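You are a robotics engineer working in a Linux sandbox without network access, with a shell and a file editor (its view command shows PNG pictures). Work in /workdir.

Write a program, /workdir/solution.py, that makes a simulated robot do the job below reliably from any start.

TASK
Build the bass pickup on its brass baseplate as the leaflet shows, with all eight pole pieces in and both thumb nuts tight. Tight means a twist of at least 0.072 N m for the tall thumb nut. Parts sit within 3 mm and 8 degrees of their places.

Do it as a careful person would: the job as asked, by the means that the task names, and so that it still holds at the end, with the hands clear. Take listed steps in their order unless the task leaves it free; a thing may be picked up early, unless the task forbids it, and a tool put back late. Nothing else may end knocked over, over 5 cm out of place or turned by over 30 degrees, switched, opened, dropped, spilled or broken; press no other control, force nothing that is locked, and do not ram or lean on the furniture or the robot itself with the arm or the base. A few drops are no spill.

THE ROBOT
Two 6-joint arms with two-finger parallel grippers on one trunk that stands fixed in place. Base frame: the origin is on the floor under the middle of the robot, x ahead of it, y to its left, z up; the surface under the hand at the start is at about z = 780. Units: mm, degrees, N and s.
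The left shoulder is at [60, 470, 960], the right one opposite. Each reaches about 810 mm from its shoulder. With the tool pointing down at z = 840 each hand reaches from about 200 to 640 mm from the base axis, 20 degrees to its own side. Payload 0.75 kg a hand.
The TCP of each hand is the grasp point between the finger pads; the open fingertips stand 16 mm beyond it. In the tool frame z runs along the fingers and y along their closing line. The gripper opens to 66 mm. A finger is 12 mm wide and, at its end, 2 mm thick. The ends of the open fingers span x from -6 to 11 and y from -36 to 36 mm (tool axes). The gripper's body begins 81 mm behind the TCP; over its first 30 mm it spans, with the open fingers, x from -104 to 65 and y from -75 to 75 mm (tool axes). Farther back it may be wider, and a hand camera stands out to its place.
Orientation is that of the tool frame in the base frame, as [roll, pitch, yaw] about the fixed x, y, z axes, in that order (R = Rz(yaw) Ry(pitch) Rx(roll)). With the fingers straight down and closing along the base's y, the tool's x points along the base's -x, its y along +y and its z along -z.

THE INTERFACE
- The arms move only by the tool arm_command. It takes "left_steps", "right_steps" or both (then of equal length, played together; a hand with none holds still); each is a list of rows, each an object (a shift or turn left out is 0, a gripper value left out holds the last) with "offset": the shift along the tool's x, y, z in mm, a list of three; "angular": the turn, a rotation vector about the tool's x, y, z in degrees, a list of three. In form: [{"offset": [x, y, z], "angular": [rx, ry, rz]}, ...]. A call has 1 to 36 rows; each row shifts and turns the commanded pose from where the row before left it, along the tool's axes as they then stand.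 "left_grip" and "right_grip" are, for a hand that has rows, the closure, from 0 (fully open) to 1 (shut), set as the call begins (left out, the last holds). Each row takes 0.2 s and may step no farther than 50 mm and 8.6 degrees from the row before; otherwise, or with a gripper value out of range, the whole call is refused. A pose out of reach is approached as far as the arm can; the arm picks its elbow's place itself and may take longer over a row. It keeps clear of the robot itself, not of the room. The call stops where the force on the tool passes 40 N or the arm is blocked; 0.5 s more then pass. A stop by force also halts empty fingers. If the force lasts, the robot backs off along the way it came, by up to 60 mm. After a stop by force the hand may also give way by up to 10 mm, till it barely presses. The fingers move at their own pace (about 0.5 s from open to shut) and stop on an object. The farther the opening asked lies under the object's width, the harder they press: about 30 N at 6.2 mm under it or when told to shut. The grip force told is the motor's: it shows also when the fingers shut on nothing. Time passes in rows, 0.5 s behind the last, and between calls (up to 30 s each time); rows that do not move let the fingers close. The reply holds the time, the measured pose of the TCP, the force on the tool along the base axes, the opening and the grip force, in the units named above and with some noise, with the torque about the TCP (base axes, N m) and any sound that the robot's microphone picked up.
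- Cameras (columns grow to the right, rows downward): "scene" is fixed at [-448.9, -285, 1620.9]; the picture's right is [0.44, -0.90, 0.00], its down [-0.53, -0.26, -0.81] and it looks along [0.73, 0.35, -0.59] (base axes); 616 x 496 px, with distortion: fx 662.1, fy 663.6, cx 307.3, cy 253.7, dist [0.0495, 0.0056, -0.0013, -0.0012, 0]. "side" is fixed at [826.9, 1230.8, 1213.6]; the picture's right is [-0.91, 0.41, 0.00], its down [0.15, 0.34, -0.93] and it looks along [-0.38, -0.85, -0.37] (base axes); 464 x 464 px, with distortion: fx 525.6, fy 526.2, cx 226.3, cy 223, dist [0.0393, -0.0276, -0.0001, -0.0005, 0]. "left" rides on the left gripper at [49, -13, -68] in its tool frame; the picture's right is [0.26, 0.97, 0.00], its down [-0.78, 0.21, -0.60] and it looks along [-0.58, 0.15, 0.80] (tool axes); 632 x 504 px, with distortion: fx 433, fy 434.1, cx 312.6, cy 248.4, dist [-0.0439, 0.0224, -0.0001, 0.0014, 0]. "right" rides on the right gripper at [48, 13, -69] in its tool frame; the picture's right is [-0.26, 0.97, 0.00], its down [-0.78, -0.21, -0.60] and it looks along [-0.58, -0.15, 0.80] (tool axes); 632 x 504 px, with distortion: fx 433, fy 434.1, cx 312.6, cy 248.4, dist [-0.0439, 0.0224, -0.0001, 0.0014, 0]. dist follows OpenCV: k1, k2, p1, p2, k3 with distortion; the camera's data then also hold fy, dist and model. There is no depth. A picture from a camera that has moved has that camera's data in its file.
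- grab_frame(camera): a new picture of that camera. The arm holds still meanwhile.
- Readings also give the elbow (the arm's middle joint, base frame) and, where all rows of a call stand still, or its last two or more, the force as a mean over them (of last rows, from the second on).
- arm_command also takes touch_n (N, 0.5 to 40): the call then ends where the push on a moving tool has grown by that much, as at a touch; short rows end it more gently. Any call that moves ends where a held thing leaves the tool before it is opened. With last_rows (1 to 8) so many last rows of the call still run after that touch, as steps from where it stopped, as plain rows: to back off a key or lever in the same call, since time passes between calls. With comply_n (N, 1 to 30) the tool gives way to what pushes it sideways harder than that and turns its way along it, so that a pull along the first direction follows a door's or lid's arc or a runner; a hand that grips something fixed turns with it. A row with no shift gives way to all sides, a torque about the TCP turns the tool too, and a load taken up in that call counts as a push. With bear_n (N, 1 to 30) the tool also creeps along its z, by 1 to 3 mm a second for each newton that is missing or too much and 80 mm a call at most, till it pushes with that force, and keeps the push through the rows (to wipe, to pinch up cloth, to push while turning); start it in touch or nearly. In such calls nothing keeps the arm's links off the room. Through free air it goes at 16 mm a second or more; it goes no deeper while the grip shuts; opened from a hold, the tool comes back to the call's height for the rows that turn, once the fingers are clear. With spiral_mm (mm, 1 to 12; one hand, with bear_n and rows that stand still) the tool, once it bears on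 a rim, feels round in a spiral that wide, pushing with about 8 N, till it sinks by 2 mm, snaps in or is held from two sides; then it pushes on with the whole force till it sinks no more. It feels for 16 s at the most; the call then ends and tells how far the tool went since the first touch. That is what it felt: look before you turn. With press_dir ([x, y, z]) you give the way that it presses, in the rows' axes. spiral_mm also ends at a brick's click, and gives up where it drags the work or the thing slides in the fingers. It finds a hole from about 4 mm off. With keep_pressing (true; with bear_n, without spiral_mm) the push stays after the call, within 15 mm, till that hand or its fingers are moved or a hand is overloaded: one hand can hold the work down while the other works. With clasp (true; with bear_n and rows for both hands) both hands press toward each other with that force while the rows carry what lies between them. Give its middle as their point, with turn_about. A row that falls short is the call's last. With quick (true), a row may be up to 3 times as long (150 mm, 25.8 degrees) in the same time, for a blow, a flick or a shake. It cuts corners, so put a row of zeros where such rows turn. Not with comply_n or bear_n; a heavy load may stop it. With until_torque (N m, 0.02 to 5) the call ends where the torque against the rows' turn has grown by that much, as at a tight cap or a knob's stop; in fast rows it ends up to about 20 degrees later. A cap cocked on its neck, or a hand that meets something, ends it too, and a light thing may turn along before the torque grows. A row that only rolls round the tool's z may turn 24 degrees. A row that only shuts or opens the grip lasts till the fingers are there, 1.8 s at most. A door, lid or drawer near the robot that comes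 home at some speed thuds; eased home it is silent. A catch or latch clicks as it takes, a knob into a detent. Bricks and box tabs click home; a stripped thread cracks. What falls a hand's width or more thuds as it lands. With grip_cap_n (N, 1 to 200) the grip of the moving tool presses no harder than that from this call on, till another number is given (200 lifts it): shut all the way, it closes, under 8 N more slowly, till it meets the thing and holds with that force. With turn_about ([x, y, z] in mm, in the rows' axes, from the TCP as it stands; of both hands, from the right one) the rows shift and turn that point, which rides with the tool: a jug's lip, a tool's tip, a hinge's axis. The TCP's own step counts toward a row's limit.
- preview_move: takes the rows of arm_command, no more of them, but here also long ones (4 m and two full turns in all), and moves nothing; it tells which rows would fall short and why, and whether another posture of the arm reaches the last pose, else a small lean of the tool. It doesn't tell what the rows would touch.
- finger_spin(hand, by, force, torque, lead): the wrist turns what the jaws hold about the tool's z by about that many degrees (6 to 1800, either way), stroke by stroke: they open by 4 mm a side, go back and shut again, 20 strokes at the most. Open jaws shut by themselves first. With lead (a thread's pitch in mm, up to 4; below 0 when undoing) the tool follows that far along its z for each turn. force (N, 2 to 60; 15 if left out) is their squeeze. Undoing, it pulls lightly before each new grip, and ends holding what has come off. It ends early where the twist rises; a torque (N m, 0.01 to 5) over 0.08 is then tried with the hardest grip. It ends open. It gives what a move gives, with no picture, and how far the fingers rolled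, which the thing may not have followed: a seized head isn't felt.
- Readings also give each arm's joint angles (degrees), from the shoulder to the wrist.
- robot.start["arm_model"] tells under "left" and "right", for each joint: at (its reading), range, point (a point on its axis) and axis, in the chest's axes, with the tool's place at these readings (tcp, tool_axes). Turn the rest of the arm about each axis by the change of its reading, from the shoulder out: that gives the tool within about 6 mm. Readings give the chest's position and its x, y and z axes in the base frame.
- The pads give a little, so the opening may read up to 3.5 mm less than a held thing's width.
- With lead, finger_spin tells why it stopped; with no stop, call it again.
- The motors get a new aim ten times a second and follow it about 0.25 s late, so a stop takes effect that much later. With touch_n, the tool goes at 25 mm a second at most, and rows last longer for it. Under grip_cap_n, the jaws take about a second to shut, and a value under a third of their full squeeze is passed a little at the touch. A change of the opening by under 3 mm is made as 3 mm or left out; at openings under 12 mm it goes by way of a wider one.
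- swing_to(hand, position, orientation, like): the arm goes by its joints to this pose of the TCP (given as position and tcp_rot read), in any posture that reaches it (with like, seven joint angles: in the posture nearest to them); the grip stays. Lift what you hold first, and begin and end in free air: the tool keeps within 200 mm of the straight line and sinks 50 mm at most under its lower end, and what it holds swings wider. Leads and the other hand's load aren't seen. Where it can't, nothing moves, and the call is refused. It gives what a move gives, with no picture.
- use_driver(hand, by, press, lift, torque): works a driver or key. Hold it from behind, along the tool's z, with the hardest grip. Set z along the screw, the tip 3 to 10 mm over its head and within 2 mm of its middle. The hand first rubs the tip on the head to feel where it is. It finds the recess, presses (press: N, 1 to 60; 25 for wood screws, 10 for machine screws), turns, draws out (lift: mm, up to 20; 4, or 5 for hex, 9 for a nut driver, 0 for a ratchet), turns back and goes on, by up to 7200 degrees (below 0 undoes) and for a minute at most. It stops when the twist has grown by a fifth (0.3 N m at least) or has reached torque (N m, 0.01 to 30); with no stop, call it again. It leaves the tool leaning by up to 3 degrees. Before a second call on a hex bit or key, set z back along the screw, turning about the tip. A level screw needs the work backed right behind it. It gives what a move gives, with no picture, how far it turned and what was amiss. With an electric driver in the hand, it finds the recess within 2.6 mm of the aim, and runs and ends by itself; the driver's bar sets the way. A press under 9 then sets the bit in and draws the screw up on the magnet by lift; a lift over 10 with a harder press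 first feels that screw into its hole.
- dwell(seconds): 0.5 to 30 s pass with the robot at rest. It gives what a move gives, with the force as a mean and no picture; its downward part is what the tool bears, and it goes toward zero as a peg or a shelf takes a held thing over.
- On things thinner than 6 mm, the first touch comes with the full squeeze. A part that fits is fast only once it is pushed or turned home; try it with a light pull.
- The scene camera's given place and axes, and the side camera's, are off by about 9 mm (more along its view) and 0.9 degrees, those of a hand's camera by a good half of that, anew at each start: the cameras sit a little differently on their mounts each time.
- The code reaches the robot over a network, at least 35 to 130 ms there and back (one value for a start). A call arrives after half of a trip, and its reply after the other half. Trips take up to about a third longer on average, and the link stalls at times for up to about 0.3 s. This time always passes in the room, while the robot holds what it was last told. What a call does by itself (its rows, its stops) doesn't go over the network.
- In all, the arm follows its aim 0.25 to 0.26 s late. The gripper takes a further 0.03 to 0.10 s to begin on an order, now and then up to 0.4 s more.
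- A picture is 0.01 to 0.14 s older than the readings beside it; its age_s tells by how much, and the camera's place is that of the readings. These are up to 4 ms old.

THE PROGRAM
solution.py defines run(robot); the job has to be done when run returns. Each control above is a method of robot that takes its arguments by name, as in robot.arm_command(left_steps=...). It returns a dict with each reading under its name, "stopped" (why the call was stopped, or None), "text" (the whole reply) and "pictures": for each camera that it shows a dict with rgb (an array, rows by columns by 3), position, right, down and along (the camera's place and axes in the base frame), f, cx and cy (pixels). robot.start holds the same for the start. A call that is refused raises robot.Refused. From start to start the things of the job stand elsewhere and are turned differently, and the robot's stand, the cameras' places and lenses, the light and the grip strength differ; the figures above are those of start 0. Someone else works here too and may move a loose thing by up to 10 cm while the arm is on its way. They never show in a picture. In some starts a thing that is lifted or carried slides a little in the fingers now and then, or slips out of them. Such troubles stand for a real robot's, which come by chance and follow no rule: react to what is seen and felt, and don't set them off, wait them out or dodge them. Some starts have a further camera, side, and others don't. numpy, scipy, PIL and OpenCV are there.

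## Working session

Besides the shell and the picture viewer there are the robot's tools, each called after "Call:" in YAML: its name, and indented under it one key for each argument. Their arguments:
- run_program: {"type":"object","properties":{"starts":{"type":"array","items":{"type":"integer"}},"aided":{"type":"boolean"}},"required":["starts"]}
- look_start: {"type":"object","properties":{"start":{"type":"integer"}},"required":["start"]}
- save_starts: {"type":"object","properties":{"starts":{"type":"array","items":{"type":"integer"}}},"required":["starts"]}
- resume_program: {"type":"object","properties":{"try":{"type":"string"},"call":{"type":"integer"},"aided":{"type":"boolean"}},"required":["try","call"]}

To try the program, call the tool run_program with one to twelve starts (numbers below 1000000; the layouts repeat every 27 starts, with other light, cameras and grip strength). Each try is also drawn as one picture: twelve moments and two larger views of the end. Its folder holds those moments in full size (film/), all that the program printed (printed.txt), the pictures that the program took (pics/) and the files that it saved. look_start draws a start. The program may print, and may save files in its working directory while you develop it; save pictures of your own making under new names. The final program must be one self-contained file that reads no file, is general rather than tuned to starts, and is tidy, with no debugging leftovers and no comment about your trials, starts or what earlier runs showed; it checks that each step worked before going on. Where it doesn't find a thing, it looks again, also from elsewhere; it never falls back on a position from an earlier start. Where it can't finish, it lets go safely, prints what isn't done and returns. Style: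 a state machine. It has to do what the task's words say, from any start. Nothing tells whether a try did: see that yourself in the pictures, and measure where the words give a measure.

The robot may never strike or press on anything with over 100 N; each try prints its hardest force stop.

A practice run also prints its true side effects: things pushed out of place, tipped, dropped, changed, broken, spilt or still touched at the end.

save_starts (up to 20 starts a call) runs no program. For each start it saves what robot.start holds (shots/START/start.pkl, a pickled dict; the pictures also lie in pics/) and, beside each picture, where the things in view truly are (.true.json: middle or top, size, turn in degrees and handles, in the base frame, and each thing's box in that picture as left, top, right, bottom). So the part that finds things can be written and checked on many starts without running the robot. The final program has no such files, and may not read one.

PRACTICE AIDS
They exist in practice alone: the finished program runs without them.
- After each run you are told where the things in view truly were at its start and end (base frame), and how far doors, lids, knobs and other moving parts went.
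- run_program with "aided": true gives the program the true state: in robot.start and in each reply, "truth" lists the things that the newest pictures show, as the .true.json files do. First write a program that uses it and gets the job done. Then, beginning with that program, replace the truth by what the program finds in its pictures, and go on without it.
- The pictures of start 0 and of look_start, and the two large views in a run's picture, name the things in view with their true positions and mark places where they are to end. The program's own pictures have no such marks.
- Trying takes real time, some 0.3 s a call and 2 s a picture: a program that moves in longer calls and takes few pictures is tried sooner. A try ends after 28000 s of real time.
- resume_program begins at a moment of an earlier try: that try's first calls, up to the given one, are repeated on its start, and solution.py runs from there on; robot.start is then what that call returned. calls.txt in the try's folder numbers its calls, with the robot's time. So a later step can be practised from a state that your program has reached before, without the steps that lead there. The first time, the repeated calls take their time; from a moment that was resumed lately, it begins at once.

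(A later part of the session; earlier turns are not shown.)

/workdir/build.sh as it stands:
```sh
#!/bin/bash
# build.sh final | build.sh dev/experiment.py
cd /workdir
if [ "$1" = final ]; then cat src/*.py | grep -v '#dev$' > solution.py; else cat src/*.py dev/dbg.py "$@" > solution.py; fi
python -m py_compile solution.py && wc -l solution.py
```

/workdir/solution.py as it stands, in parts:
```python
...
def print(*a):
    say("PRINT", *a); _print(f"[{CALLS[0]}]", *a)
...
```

```bash
cd /workdir && ./build.sh final && python -c "import solution; print('ok')" && grep -n "note(\|\.fit\b\|self\.origin\|#dev" solution.py | head; wc -l solution.py; diff dev/bak/final_024.py solution.py
```

```text
2161 solution.py
ok
2161 solution.py
836a837,843
>     def station(self, T, point):
>         """Joint angles that bring a point of the tool to its place at pose T. The wrist, which has least play, takes the sideways miss."""
>         tool, miss = self.tool(), self.misses(T, point[None])[0]
>         wrist, here = carry(tool, np.array([-TOOL * Z, point]))
>         R = aligning(unit(here - wrist), unit(here + miss * [1, 1, 0] - wrist))
>         return self.joints(pose(R, wrist - R @ wrist + miss[2] * Z) @ tool)
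> 
2064c2071
<         station = arm.joints(shift(z=arm.misses(middle, AXLE[None])[0, 2]) @ arm.tool())
---
>         station, leeway = arm.station(middle, AXLE), 3.5 + min(self.failures, 3) / 2
2071c2078
<             if np.linalg.norm(off / [3.5, 3.5, 5.5]) > 1:
---
>             if np.linalg.norm(off / [leeway, leeway, 5.5]) > 1:
```

```bash
cd /workdir; nproc
```

```text
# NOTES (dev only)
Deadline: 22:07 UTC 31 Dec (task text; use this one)
2
```

```bash
cd /workdir && cp solution.py dev/bak/final_027.py
```

```text
(no output)
```

Call:
run_program:
  starts: [1035,1010,1011,1012]
  aided: false

```text
start 1035: the program ran to its end; ended at 1352 s after 936 calls; force stops 0; side effects: none; picture: runs/027_start1035/film.png
truly, at the start (base frame, mm): bar magnet middle [380.0, 165.0, 801.0], turned -90.0 degrees; pickup coil middle [480.0, 165.0, 798.0], turned -90.0 degrees; bar magnet middle [425.0, 165.0, 801.0], turned -90.0 degrees; pickup coil middle [535.0, 165.0, 798.0], turned -90.0 degrees; pole piece middle [337.0, -74.0, 785.0], turned 90.0 degrees; pole piece middle [567.0, -177.0, 802.0], turned 161.0 degrees; pole piece middle [390.0, -302.0, 785.0], turned 5.0 degrees; pole piece middle [352.0, -196.0, 802.0], turned 0.0 degrees; pole piece middle [403.0, 17.0, 802.0], turned -94.0 degrees; pole piece middle [559.0, -25.0, 802.0], turned -78.0 degrees; pole piece middle [377.0, -1.0, 802.0], turned 175.0 degrees; pole piece middle [547.0, -54.0, 802.0], turned 144.0 degrees; pickup cover middle [561.0, -300.0, 798.0], turned 15.0 degrees; tall thumb nut middle [579.0, 85.0, 788.0], turned -3.0 degrees; tall thumb nut middle [394.0, -126.0, 800.0], turned -62.0 degrees; pickup work board middle [460.0, -20.0, 789.0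], turned -90.0 degrees
truly, at the end (base frame, mm): bar magnet middle [467.0, -20.0, 798.0], turned 90.0 degrees; pickup coil middle [467.0, -20.0, 808.0], turned 90.0 degrees; bar magnet middle [490.0, -20.0, 798.0], turned 90.0 degrees; pickup coil middle [490.0, -20.0, 808.0], turned -90.0 degrees; pole piece middle [490.0, -30.0, 812.0], turned 82.0 degrees; pole piece middle [467.0, -49.0, 812.0], turned 166.0 degrees; pole piece middle [490.0, 8.0, 812.0], turned 72.0 degrees; pole piece middle [468.0, 8.0, 812.0], turned 24.0 degrees; pole piece middle [467.0, -30.0, 812.0], turned -75.0 degrees; pole piece middle [467.0, -11.0, 812.0], turned -58.0 degrees; pole piece middle [490.0, -49.0, 812.0], turned 167.0 degrees; pole piece middle [490.0, -11.0, 812.0], turned 122.0 degrees; pickup cover middle [479.0, -20.0, 807.0], turned 90.0 degrees; tall thumb nut middle [479.0, 43.0, 810.0], turned 165.0 degrees; tall thumb nut middle [479.0, -85.0, 810.0], turned -136.0 degrees; pickup leaflet middle [475.0, 526.0, 913.0], turned -93.0 degrees
truly, parts that move: guitar blend knob turns from 0 (shut) to 300 (open) degrees: 300 at the start, 300 to 300 on the way, 300 at the end
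setback in insert: the left arm was stopped: it fell short
a coil is not where it should be
a pole piece is not seen in its seat
a pole piece is not seen in its seat
The pickup is built and both thumb nuts are tight.

start 1010: the program ran to its end; ended at 1161 s after 788 calls; force stops 0; side effects: none; picture: runs/027_start1010/film.png
truly, at the start (base frame, mm): bar magnet middle [330.0, 215.0, 801.0], turned -90.0 degrees; pickup coil middle [452.0, 174.0, 798.0], turned -88.0 degrees; bar magnet middle [375.0, 215.0, 801.0], turned -90.0 degrees; pickup coil middle [347.0, 106.0, 798.0], turned 76.0 degrees; pole piece middle [490.0, 93.0, 802.0], turned 130.0 degrees; pole piece middle [317.0, -105.0, 802.0], turned 82.0 degrees; pole piece middle [344.0, -82.0, 802.0], turned -26.0 degrees; pole piece middle [288.0, -33.0, 790.0], turned 100.0 degrees; pole piece middle [489.0, 54.0, 802.0], turned 62.0 degrees; pole piece middle [529.0, 116.0, 790.0], turned 114.0 degrees; pole piece middle [534.0, -56.0, 790.0], turned 94.0 degrees; pole piece middle [373.0, 3.0, 802.0], turned -5.0 degrees; pickup cover middle [493.0, -244.0, 800.0], turned 176.0 degrees; tall thumb nut middle [275.0, -134.0, 788.0], turned -169.0 degrees; tall thumb nut middle [498.0, 156.0, 801.0], turned -130.0 degrees; pickup baseplate middle [430.0, 30.0, 800.0], turned -90.0 degrees
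truly, at the end (base frame, mm): bar magnet middle [418.0, 29.0, 798.0], turned -90.0 degrees; pickup coil middle [418.0, 29.0, 808.0], turned -90.0 degrees; bar magnet middle [440.0, 30.0, 798.0], turned -90.0 degrees; pickup coil middle [441.0, 29.0, 808.0], turned 90.0 degrees; pole piece middle [417.0, 58.0, 812.0], turned -12.0 degrees; pole piece middle [417.0, 1.0, 812.0], turned 85.0 degrees; pole piece middle [417.0, 20.0, 812.0], turned -15.0 degrees; pole piece middle [417.0, 39.0, 812.0], turned 74.0 degrees; pole piece middle [440.0, 20.0, 812.0], turned 64.0 degrees; pole piece middle [440.0, 1.0, 812.0], turned 59.0 degrees; pole piece middle [440.0, 39.0, 812.0], turned 140.0 degrees; pole piece middle [441.0, 58.0, 812.0], turned -33.0 degrees; pickup cover middle [429.0, 30.0, 807.0], turned -90.0 degrees; tall thumb nut middle [429.0, -35.0, 810.0], turned 25.0 degrees; tall thumb nut middle [430.0, 93.0, 810.0], turned 4.0 degrees; pickup leaflet middle [401.0, 569.0, 913.0], turned -90.0 degrees
setback in take: the right arm was stopped: stopped in row 7 (right hand): the held thing left the tool; the commanded pose is now the measured one
a thumb nut is not where it should be
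a pole piece is not seen in its seat
a pole piece is not seen in its seat
a pole piece is not seen in its seat
The pickup is built and both thumb nuts are tight.

start 1011: the program ran to its end; ended at 1176 s after 767 calls; force stops 0; side effects: none; picture: runs/027_start1011/film.png
truly, at the start (base frame, mm): bar magnet middle [280.0, 265.0, 801.0], turned -90.0 degrees; pickup coil middle [466.0, 115.0, 798.0], turned 79.0 degrees; bar magnet middle [325.0, 265.0, 801.0], turned -90.0 degrees; pickup coil middle [413.0, 290.0, 798.0], turned 96.0 degrees; pole piece middle [230.0, 43.0, 785.0], turned -96.0 degrees; pole piece middle [290.0, 19.0, 802.0], turned 55.0 degrees; pole piece middle [251.0, 89.0, 802.0], turned 47.0 degrees; pole piece middle [461.0, 4.0, 802.0], turned 101.0 degrees; pole piece middle [318.0, 41.0, 802.0], turned -8.0 degrees; pole piece middle [313.0, 125.0, 802.0], turned 21.0 degrees; pole piece middle [273.0, 49.0, 802.0], turned -121.0 degrees; pole piece middle [317.0, 17.0, 802.0], turned -176.0 degrees; pickup cover middle [406.0, -163.0, 804.0], turned -56.0 degrees; tall thumb nut middle [289.0, 329.0, 801.0], turned -40.0 degrees; tall thumb nut middle [270.0, -217.0, 788.0], turned -105.0 degrees; pickup baseplate middle [380.0, 80.0, 800.0], turned -90.0 degrees
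truly, at the end (base frame, mm): bar magnet middle [370.0, 80.0, 798.0], turned -90.0 degrees; pickup coil middle [393.0, 80.0, 808.0], turned 90.0 degrees; bar magnet middle [393.0, 79.0, 798.0], turned -90.0 degrees; pickup coil middle [370.0, 80.0, 808.0], turned 90.0 degrees; pole piece middle [393.0, 109.0, 812.0], turned 164.0 degrees; pole piece middle [393.0, 52.0, 812.0], turned 65.0 degrees; pole piece middle [370.0, 90.0, 812.0], turned 74.0 degrees; pole piece middle [393.0, 90.0, 812.0], turned 105.0 degrees; pole piece middle [370.0, 109.0, 812.0], turned 6.0 degrees; pole piece middle [393.0, 71.0, 812.0], turned 14.0 degrees; pole piece middle [370.0, 71.0, 812.0], turned -107.0 degrees; pole piece middle [369.0, 52.0, 812.0], turned 165.0 degrees; pickup cover middle [381.0, 80.0, 807.0], turned -90.0 degrees; tall thumb nut middle [381.0, 144.0, 810.0], turned -133.0 degrees; tall thumb nut middle [381.0, 16.0, 810.0], turned 33.0 degrees; pickup leaflet middle [370.0, 620.0, 913.0], turned -88.0 degrees
setback in survey: the right arm was stopped: stopped in row 17 (right hand): the arm was blocked; the commanded pose is now the measured one
the thumb nut does not bite
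The pickup is built and both thumb nuts are tight.

start 1012: the program ran to its end; ended at 1290 s after 833 calls; force stops 0; side effects: none; picture: runs/027_start1012/film.png
truly, at the start (base frame, mm): bar magnet middle [280.0, 165.0, 801.0], turned -90.0 degrees; pickup coil middle [453.0, 132.0, 798.0], turned 63.0 degrees; bar magnet middle [325.0, 165.0, 801.0], turned -90.0 degrees; pickup coil middle [457.0, 14.0, 798.0], turned 54.0 degrees; pole piece middle [263.0, -43.0, 802.0], turned 100.0 degrees; pole piece middle [260.0, 64.0, 802.0], turned -113.0 degrees; pole piece middle [301.0, 13.0, 802.0], turned -138.0 degrees; pole piece middle [321.0, -71.0, 802.0], turned -127.0 degrees; pole piece middle [286.0, -134.0, 802.0], turned 25.0 degrees; pole piece middle [329.0, 44.0, 802.0], turned -10.0 degrees; pole piece middle [270.0, -15.0, 802.0], turned -167.0 degrees; pole piece middle [317.0, -123.0, 802.0], turned -115.0 degrees; pickup cover middle [483.0, -252.0, 802.0], turned -47.0 degrees; tall thumb nut middle [450.0, -85.0, 801.0], turned -98.0 degrees; tall thumb nut middle [231.0, -226.0, 788.0], turned 109.0 degrees; pickup baseplate middle [380.0, -20.0, 800.0], turned -90.0 degrees
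truly, at the end (base frame, mm): bar magnet middle [367.0, -19.0, 798.0], turned -90.0 degrees; pickup coil middle [367.0, -20.0, 808.0], turned -90.0 degrees; bar magnet middle [390.0, -20.0, 798.0], turned -90.0 degrees; pickup coil middle [390.0, -20.0, 808.0], turned 90.0 degrees; pole piece middle [367.0, -48.0, 812.0], turned 91.0 degrees; pole piece middle [367.0, 9.0, 812.0], turned -108.0 degrees; pole piece middle [390.0, -30.0, 812.0], turned -144.0 degrees; pole piece middle [367.0, -10.0, 812.0], turned -135.0 degrees; pole piece middle [390.0, -11.0, 812.0], turned 44.0 degrees; pole piece middle [367.0, -29.0, 812.0], turned -17.0 degrees; pole piece middle [390.0, 8.0, 812.0], turned -71.0 degrees; pole piece middle [434.0, -64.0, 797.0], turned 1.0 degrees; pickup cover middle [379.0, -19.0, 807.0], turned 90.0 degrees; tall thumb nut middle [379.0, -84.0, 810.0], turned -111.0 degrees; tall thumb nut middle [380.0, 44.0, 810.0], turned -177.0 degrees; pickup leaflet middle [376.0, 522.0, 913.0], turned -87.0 degrees
a pole piece is not where it should be
a pole piece is not seen in its seat
The pickup is built and both thumb nuts are tight.
```

```bash
cd /workdir; ls runs/027_start1012 runs/027_start1012/film; ls runs/027_start1012/pics | wc -l; cat runs/027_start1012/printed.txt; head -5 runs/027_start1012/calls.txt; wc -l src/*
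```

```text
runs/027_start1012:
calls.txt
film
film.png
pics
printed.txt
solution.py

runs/027_start1012/film:
00_0s.png
01_45s.png
02_113s.png
03_151s.png
04_213s.png
05_300s.png
06_428s.png
07_599s.png
08_836s.png
09_984s.png
10_1150s.png
11_1290s.png
232
a pole piece is not where it should be
a pole piece is not seen in its seat
The pickup is built and both thumb nuts are tight.
1 0.9 s swing_to
2 2.5 s arm_command
3 3.2 s swing_to
4 4.6 s arm_command
5 7.5 s arm_command
    89 src/1_geom.py
   248 src/2_shapes.py
   224 src/3_vision.py
   345 src/4_arm.py
   156 src/5_room.py
   420 src/6_parts.py
   209 src/7_plan.py
   497 src/8_job.py
  2188 total
```

View /workdir/runs/027_start1012/film.png

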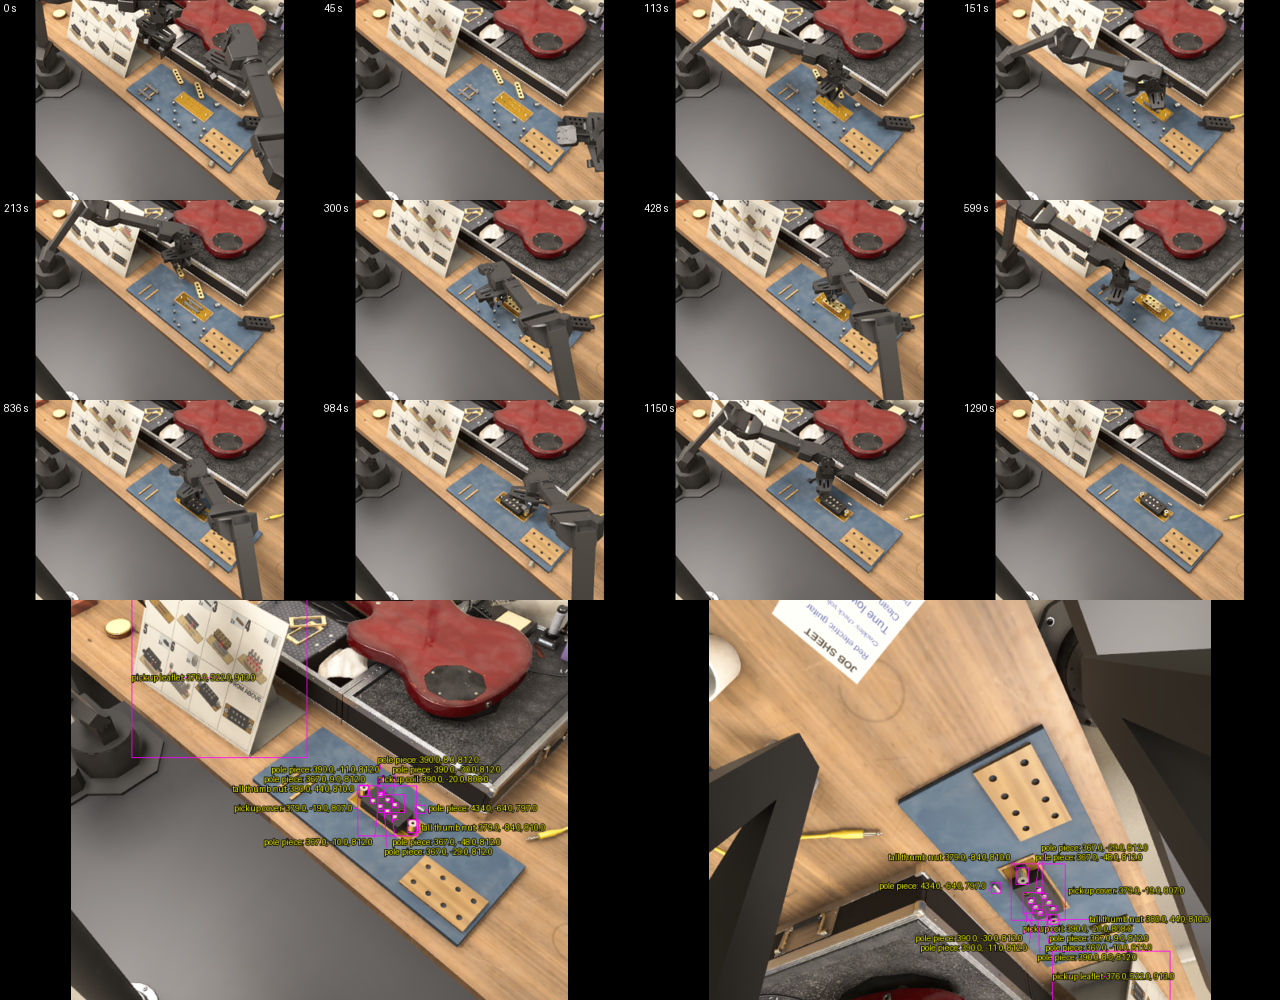

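```bash
cd /workdir && cat src/8_job.py | head -420
```

```text
# ---------------------------------------------------------------- the job

STAND_OFF, EMPTY_GAP, MOST_FAILURES, MOST_ROUNDS = 16.0, 3.0, 12, 120

# A nut needs at least so many degrees to come down. The torques read for tight allow for the wrist's own friction.
LEAST_TURN, SNUG_TORQUE, TIGHT_TORQUE, AMPLE_TORQUE = 1900, 0.1, 0.11, 0.165


class Job:
    """The state machine. Each state is a method that returns the next state, or None at the end."""

    def __init__(self, robot):
        self.robot, self.rng = robot, np.random.default_rng(1)
        origin, _ = find_bench([View(robot.start["pictures"][name]) for name in ("scene", "left", "right")])
        self.origin = origin  #dev
        self.arms = [Arm(robot, hand, origin) for hand in ("left", "right")]
        self.furniture = FURNITURE.hulls + robot_body(origin)
        self.arm, self.parts, self.transfer, self.held, self.aimed = None, [], None, None, None
        self.nut, self.strokes, self.filled = None, None, []
        self.surveyed, self.in_doubt, self.lost_at, self.failures, self.rounds = False, False, None, 0, 0

    def run(self):
        state = self.survey
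        while state:
            try:
                note("state", self, state)  #dev
                state = state()
            except (Setback, self.robot.Refused) as trouble:
                print(f"setback in {state.__name__}: {trouble}")
                self.failures += 1
                state = self.recover if self.failures <= MOST_FAILURES else self.leave if self.failures < MOST_FAILURES + 4 else None
        self.report()

    def report(self):
        undone = [f"{n} x {kind.name} not fitted" for kind in ORDER
                  if (n := len(kind.seats) - sum(part.kind is kind and part.seat is not None for part in self.parts))]
        undone += ["a thumb nut not tight" for _ in self.slack_nuts()]
        print("Not done: " + ", ".join(undone) if undone else "The pickup is built and both thumb nuts are tight.")

    # What is known.

    def room(self, without=None):
        return Room(self.furniture + BENCH.hulls + [hull for part in self.others(without) for hull in part.hulls()])

    def others(self, part):
        return [other for other in self.parts if other is not part]

    def missing(self):
        return {kind: len(kind.seats) - sum(part.kind is kind for part in self.parts) for kind in ORDER}

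    def slack_nuts(self):
        return [part for part in self.parts if part.kind is NUT and part.seat is not None and not part.tight]

    def lose(self, part, place):
        """Strikes a part off; it has to be looked for."""
        print(f"a {part.kind.name} is not where it should be")
        self.parts, self.lost_at, self.failures = self.others(part), place, self.failures + 1
        return self.search

    # Getting about and looking.

    def travel(self, arm, q, **options):
        if self.arm not in (arm, None):
            self.park(self.arm)
        self.arm, cloud, carried = arm, hand_balls(max(arm.gap, options.get("gap", 0))), None
        if self.held is not None:
            carried = self.transfer.part
            cloud = np.vstack([cloud, moved(self.held, carried.kind.balls)])
        if not within_limits(q, -2):
            raise Setback(f"the {arm.hand} arm cannot reach its goal")
        arm.take_aim()
        arm.follow(self.room(carried).route(arm, q, cloud, self.rng), **options)

    def park(self, arm):
        self.travel(arm, np.r_[backward(pose(DOWN, (210, 0, 150)))[:5], np.clip(arm.q[5], -160, 160)])
        self.arm = None

    def look(self):
        """Takes a picture, and learns from it where the arm is and whether the board has slid."""
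        arm, view = self.arm, self.arm.picture()
        if self.held is not None:
            self.transfer.part.T = arm.tool() @ self.held
        others = occluders(self.parts)
        sighting = arm.locate(view, BENCH, others, 0.5 * self.surveyed)
        if self.surveyed and view.share < 0.75:
            wide = copy.copy(view)
            if arm.locate(wide, BENCH, others, 7) and wide.share > max(view.share + 0.15, 0.75):
                self.slide(planar(wide.T @ inverse(arm.cameras(view.q, arm.errors))))
                sighting = arm.locate(view, BENCH, others, 0.5)
        arm.learn(view, sighting)
        return view

    def slide(self, motion):
        note("slide", difference(np.eye(4), motion))  #dev
        self.furniture = [Hull(carry(motion, hull.corners)) for hull in self.furniture]
        for arm in self.arms:
            arm.slide(motion)
        for part in self.parts:
            if not inside(BOARD, part.centre):
                part.T = motion @ part.T

    def tour(self, region, distance, arms=None):
        """Pictures of a region from several sides."""
        stops, views = viewpoints(arms or self.arms, self.room(), region, distance, self.rng), []
        for arm in sorted(self.arms, key=lambda a: a is not self.arm):
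            left = [q for who, q in stops if who is arm]
            while left:
                if arm.sightings:
                    k = np.argmin([np.abs(q - arm.q).max() for q in left])
                else:
                    k = np.argmax([len(arm.foresee(q).trace(BENCH, np.eye(4))) for q in left])
                self.travel(arm, left.pop(k), gap=FULL_GAP)
                views.append(self.look())
        return views

    def take_stock(self, views, region):
        """Finds the loose parts in a region anew. The longer things have gone wrong, the less proof it asks."""
        known = [part for part in self.parts if part.seat is None and inside(region, part.centre)]
        self.parts = [part for part in self.parts if part not in known]
        self.parts += find_parts(views, self.missing(), region, self.parts, known, min(0.02 * self.failures, 0.15))
        note("stock", self)  #dev

    def find_again(self, part):
        """The pose of a loose part in a close view, or None if it is no longer about there."""
        found = find_parts([self.look()], {part.kind: 1}, around(part.centre, 15), self.others(part), [part])
        note("seen", part, found)  #dev
        return part.kind.nearest(found[0].T, part.T) if found else None

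    def is_seated(self, part, views):
        """Whether pictures show a part in its seat; None if they don't show it. One picture has to show it more exactly."""
        kind, T = part.kind, fit_seated(views, part, self.others(part))
        if T is None:
            return None
        seat = kind.nearest(shift(z=-THREAD * (part.turned > 0)) @ kind.seats[part.seat], T)
        off = difference(seat @ shift(*kind.middle), T @ shift(*kind.middle))
        off[2] *= part.tight or not part.turned
        seated = np.linalg.norm(off[:3]) < (1.8 if kind is COIL and len(views) == 1 else 2.7) and np.linalg.norm(off[3:]) < 6
        if seated or len(views) > 1:
            part.T = nudge(seat, off * [1, 1, 0, 0, 0, 1]) if seated else T
        return seated

    def verify(self, parts, views):
        """Gives the state to go on with if pictures show that one of these parts is not in its seat, else None."""
        for part in parts:
            seated = self.is_seated(part, views)
            if seated is None:
                return self.lose(part, part.centre)
            if not seated:
                print(f"the {part.kind.name} does not sit right")
                part.seat, self.failures = None, self.failures + 1
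                return self.choose
        return None

    def look_in_seats(self, views):
        """Takes back parts that were struck off although they sit where they were let go."""
        for kind, seat in self.filled:
            part = Part(kind, kind.seats[seat], seat)
            if self.missing()[kind] and seat in free_seats(kind, self.parts) and self.is_seated(part, views):
                self.parts.append(part)

    # Handling a part.

    def measure_held(self):
        """Looks at the part in the fingers and learns how it sits there."""
        part = self.transfer.part
        if self.arm.gap < EMPTY_GAP:
            raise Setback(f"the {part.kind.name} is not in the fingers")
        view = self.look()
        self.held = fit_held(view, part.kind, self.held, self.others(part), self.transfer.makeshift)
        return view

    def height(self):
        """How far the held part is above its target."""
        kind = self.transfer.part.kind
        return kind.centre(self.arm.tool() @ self.held)[2] - kind.centre(self.aimed)[2]

    def keys(self):
        """The points of the held part that have to meet the seat, in the tool's frame."""
        return carry(self.held @ inverse(self.aimed) @ self.transfer.target, self.transfer.part.kind.keys)

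    def lower(self, height):
        """Lowers the held part to a height, or until something holds it up."""
        start, sent, pushed = self.height(), 0, 0
        for _ in range(40):
            if self.height() < height + 0.7 or pushed > 3.5:
                break
            step = np.clip(0.7 * (self.height() - height), 1.5, min(6.5 - pushed, 6))
            sent -= self.arm.advance(shift(z=self.height() - step) @ self.aimed @ inverse(self.held), -Z, self.keys())[2]
            pushed = sent - (start - self.height())
            note("miss", f"down {self.height():.1f}", difference(self.arm.tool() @ self.held, self.aimed), self.arm)  #dev
        if pushed > 2:
            self.arm.glide([(pushed - 1) * Z])

    def aim_at_hole(self, view):
        """Shifts a pole piece's target to where the hole of its coil is seen."""
        coil = next(part for part in self.parts if part.kind is COIL and part.seat == self.transfer.seat // len(HOLES))
        fit = fit_part([view], COIL, coil.T, self.others(coil), (5, 3, 2), [0.5, 0.5, 0.1], [0.05, 0.05, 0.5])
        holes = carry(fit.T if fit.share > 0.6 else coil.T, np.outer(HOLES, X))
        offsets = (holes - self.transfer.target[:3, 3]) * [1, 1, 0]
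        motion = shift(*offsets[np.linalg.norm(offsets, axis=1).argmin()])
        note("hole", motion[:2, 3], f"{fit.share:.2f}/{fit.seen}")  #dev
        self.aimed, self.transfer.target = motion @ self.aimed, motion @ self.transfer.target

    # The states.

    def survey(self):
        """Calibrates both arms and finds the parts."""
        for arm in self.arms:
            rises = arm.q - np.outer(np.arange(40), np.eye(6)[1])
            arm.take_aim()
            arm.follow(rises[:2 + np.argmax(arm.tool(rises)[:, 2, 3] > 1100)])
        self.arm = None
        self.park(self.arms[1])
        views = self.tour(ZONE, 270)
        if min(len(arm.sightings) for arm in self.arms) < 3:
            raise Setback("the work board is not recognised")
        for arm in self.arms:
            arm.find_fingers([view for view in views if view.arm is arm])
        for view in views:
            view.arm.locate(view, BENCH, occluders([]))
        note("keep", "survey", [slim(v) for v in views])  #dev
        self.surveyed = True
        self.take_stock(views, ZONE)
        return self.search if any(self.missing().values()) else self.choose

    def search(self):
        """Looks for missing parts: near the place where one was lost, then all over the bench."""
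        regions = [(ZONE, self.rng.uniform(210, 270))]
        if self.lost_at is not None:
            regions.insert(0, (around(np.clip(self.lost_at[:2], ZONE[::2], ZONE[1::2]), 110), 220))
        self.lost_at = None
        for region, distance in regions:
            views = self.tour(region, distance)
            self.look_in_seats(views)
            self.take_stock(views, region)
            if not any(self.missing().values()):
                break
        return self.choose

    def choose(self):
        """Picks the next step of the leaflet."""
        self.rounds += 1
        if self.failures > MOST_FAILURES or self.rounds > MOST_ROUNDS:
            return self.leave
        if self.in_doubt:
            return self.audit
        if not all(nut.snug for nut in self.slack_nuts()):
            return self.align
        kind = next((kind for kind in ORDER if free_seats(kind, self.parts)), None)
        if kind is None:
            return self.align if self.slack_nuts() else self.review
        if any(part.kind is kind and part.seat is None for part in self.parts):
            self.transfer = plan_take(kind, self.parts, self.room, self.arms, self.arm, self.rng, 1.5 * min(self.failures, 4))
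            if self.transfer:
                return self.approach
        print(f"no {kind.name} is within reach")
        self.parts = [part for part in self.parts if part.kind is not kind or part.seat is not None]
        self.failures += 3
        return self.search

    def approach(self):
        """Hovers over the chosen part and has a close look at it."""
        part, arm, take = self.transfer.part, self.transfer.arm, self.transfer.take
        self.travel(arm, arm.joints(take.tool @ shift(z=-HOVER)), gap=take.opening)
        expected, T = part.T, self.find_again(part)
        if T is None:
            return self.lose(part, part.centre)
        part.T, take.tool = T, T @ inverse(expected) @ take.tool
        off = difference(expected, T)
        return self.take if np.linalg.norm(off[:3]) < 4 and np.linalg.norm(off[3:]) < 8 else self.choose

    def take(self):
        """Grips the part and lifts it. If it has the wrong width, parts were mistaken, and all loose ones are looked for anew."""
        part, arm, take = self.transfer.part, self.arm, self.transfer.take
        way = take.tool[:3, 2]
        arm.home(take.tool @ shift(z=-STAND_OFF), way, 0.5 + (take.opening - take.width) / 10, -part.centre * [1, 0.1, 0], tries=3)
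        for back in (10, 5, 2, 0):
            arm.advance(take.tool @ shift(z=-back), way)
        note("miss", "take", difference(arm.tool() @ shift(*PINCH), take.tool @ shift(*PINCH)), arm)  #dev
        slip = difference(shift(*PINCH), inverse(arm.tool()) @ take.tool @ shift(*PINCH)) * [1, 0, 1, 0, 1, 0]
        held = nudge(shift(*PINCH), slip) @ shift(*-PINCH) @ inverse(take.tool) @ part.T
        arm.grip(0)
        if arm.gap > EMPTY_GAP and abs(arm.gap + 1 - take.width) > 3.5 and not self.transfer.makeshift:
            arm.grip(take.opening)
            arm.rise(HOVER, -way)
            self.parts = [other for other in self.parts if other.seat is not None]
            return self.lose(part, None)
        self.held = held
        arm.rise(HOVER)
        self.measure_held()
        return self.carry

    def carry(self):
        """Brings the held part over its seat, or over a free place from which it can be taken better."""
        transfer, arm = self.transfer, self.arm
        if not plan_put(transfer, self.held, arm.gap + 1, self.parts, self.room(transfer.part), self.rng):
            raise Setback(f"there is no place for the {transfer.part.kind.name}")
        note("put", transfer)  #dev
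        self.aimed = transfer.put.tool @ self.held
        self.travel(arm, arm.joints(shift(z=HOVER) @ transfer.put.tool), pace=30)
        view = self.measure_held()
        off = difference(transfer.put.tool, self.aimed @ inverse(self.held))
        if np.linalg.norm(off[:3]) > 3 or np.linalg.norm(off[3:]) > 5:
            self.failures += 0.5
            return self.carry if self.failures <= MOST_FAILURES else self.leave
        if transfer.seat is None:
            return self.set_down
        if transfer.part.kind is POLE:
            self.aim_at_hole(view)
        return self.insert

    def set_down(self):
        drop = self.transfer.put.drop
        self.arm.home(shift(z=drop + 5) @ self.aimed @ inverse(self.held), -Z, 2, X, tries=1)
        self.lower(drop)
        return self.release

    def insert(self):
        """Lowers the held part into its seat, feeling for it where it is held up."""
        kind, arm, drop = self.transfer.part.kind, self.arm, self.transfer.put.drop
        self.in_doubt = True
        for attempt in range(3):
            arm.home(shift(z=kind.entry + 2.5) @ self.aimed @ inverse(self.held), -Z, 0.6, self.aimed[:3, 3] * [1, 1, 0], self.keys())
            self.lower(drop)
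            enough, before = max(kind.guided, drop + 1) + 0.3 * attempt, kind.entry + 5
            while enough < self.height() < before - 2:
                before = self.height()
                arm.feel(2.5 + attempt / 2)
                if np.linalg.norm(arm.misses(self.aimed @ inverse(self.held), self.keys()).mean(0)[:2]) > 6:
                    raise Setback(f"the {kind.name} was dragged askew")
                self.measure_held()
                note("miss", f"felt {self.height():.1f}", difference(self.arm.tool() @ self.held, self.aimed), self.arm)  #dev
            if self.height() <= enough:
                self.in_doubt = False
                return self.release
            arm.rise(kind.entry + 25 - self.height())
            self.measure_held()
        raise Setback(f"the {kind.name} does not go in")

    def release(self):
        transfer, arm = self.transfer, self.arm
        if arm.gap < EMPTY_GAP:
            raise Setback(f"the {transfer.part.kind.name} is not in the fingers")
        arm.grip(transfer.put.opening)
        self.held, transfer.part.T, transfer.part.seat = None, transfer.target, transfer.seat
        arm.rise(HOVER, -arm.tool()[:3, 2])
        return self.inspect

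    def inspect(self):
        """Checks where the part has ended up."""
        part = self.transfer.part
        if part.seat is None:
            part.moves += 1
            self.failures += part.moves > 3
            if not part.kind.round:
                part.T = pose(aligning(part.T[:3, 2], Z) @ part.T[:3, :3], np.r_[part.T[:2, 3], BOARD_Z])
            T = self.find_again(part)
            if T is None:
                return self.lose(part, part.centre)
            part.T = T
            return self.choose
        self.filled.append((part.kind, part.seat))
        if part.kind is MAGNET or not self.is_seated(part, [self.look()]):
            state = self.verify([part], self.tour(around(part.centre, 25), 170, [self.arm]))
            if state is not None:
                return state
        self.failures = 0
        return self.choose

    def audit(self):
        """After a part would not go in or a nut would not bite, checks the parts that were fitted last."""
        self.in_doubt, fitted = False, [part for part in self.parts if part.seat is not None]
        if not fitted:
            return self.choose
        uppermost = max((part.kind for part in fitted), key=ORDER.index)
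        views = self.tour(around(np.zeros(2), 70 if uppermost is NUT else 45), 180)
        return self.verify([part for part in fitted if part.kind is uppermost], views) or self.choose

    def align(self):
        """Sets the open fingers round a slack nut."""
        self.nut = min(self.slack_nuts(), key=lambda nut: (nut.snug, nut is not self.nut))
        self.strokes = plan_strokes(self.nut, self.room(self.nut), self.arms, self.arm)
        if self.strokes is None:
            raise Setback("no arm can get at the thumb nut")
        arm, middle, span = self.strokes
        note("strokes", arm.hand, span, "lean %.0f" % angle(middle[:3, 2], -Z), carry(middle, PINCH[None])[0])  #dev
        self.travel(arm, arm.joints(middle @ shift(z=-HOVER)), gap=NUT_OPEN)
        self.look()
        arm.home(middle @ shift(z=-14), middle[:3, 2], 0.8, middle[:3, 3] * Y, tries=3)
        for back in (9, 5, 2, 0):
            arm.advance(middle @ shift(z=-back), middle[:3, 2])
        return self.tighten if self.nut.snug else self.run_down

    def rolled(self):
        """How far the hand is into its stroke, in degrees."""
        arm, middle, span = self.strokes
        return span / 2 + difference(np.eye(4), inverse(middle) @ arm.tool())[5]

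    def run_down(self):
        """Runs the nut down its stud in strokes of the wrist, until the twist rises. The other joints keep their station."""
        (arm, middle, span), nut = self.strokes, self.nut
        station, leeway = arm.station(middle, AXLE), 3.5 + min(self.failures, 3) / 2
        command = station - lag(station, STILL)
        for stroke in range(int(3600 / span)):
            arm.roll(-self.rolled(), 23.9, NUT_OPEN, [forward(np.r_[command[:5], backward(arm.aim)[5]])])
            if stroke % 6 == 5:
                self.look()
            off = arm.misses(middle, AXLE[None])[0]
            note("stroke", self)  #dev
            if np.linalg.norm(off / [leeway, leeway, 5.5]) > 1:
                self.failures += 0.5 * (stroke < 2)
                return self.let_go
            if np.linalg.norm(off) > 1.3:
                command += 0.4 * (station - arm.q)
            nut.snug = not arm.roll(span - 0.6, 23.9, NUT_HELD - 2 * (nut.turned > LEAST_TURN), until_torque=SNUG_TORQUE)
            if arm.gap < NUT_HELD + 1:
                break
            nut.turned, nut.T = nut.turned + self.rolled(), shift(z=-THREAD) @ NUT.seats[nut.seat]
```

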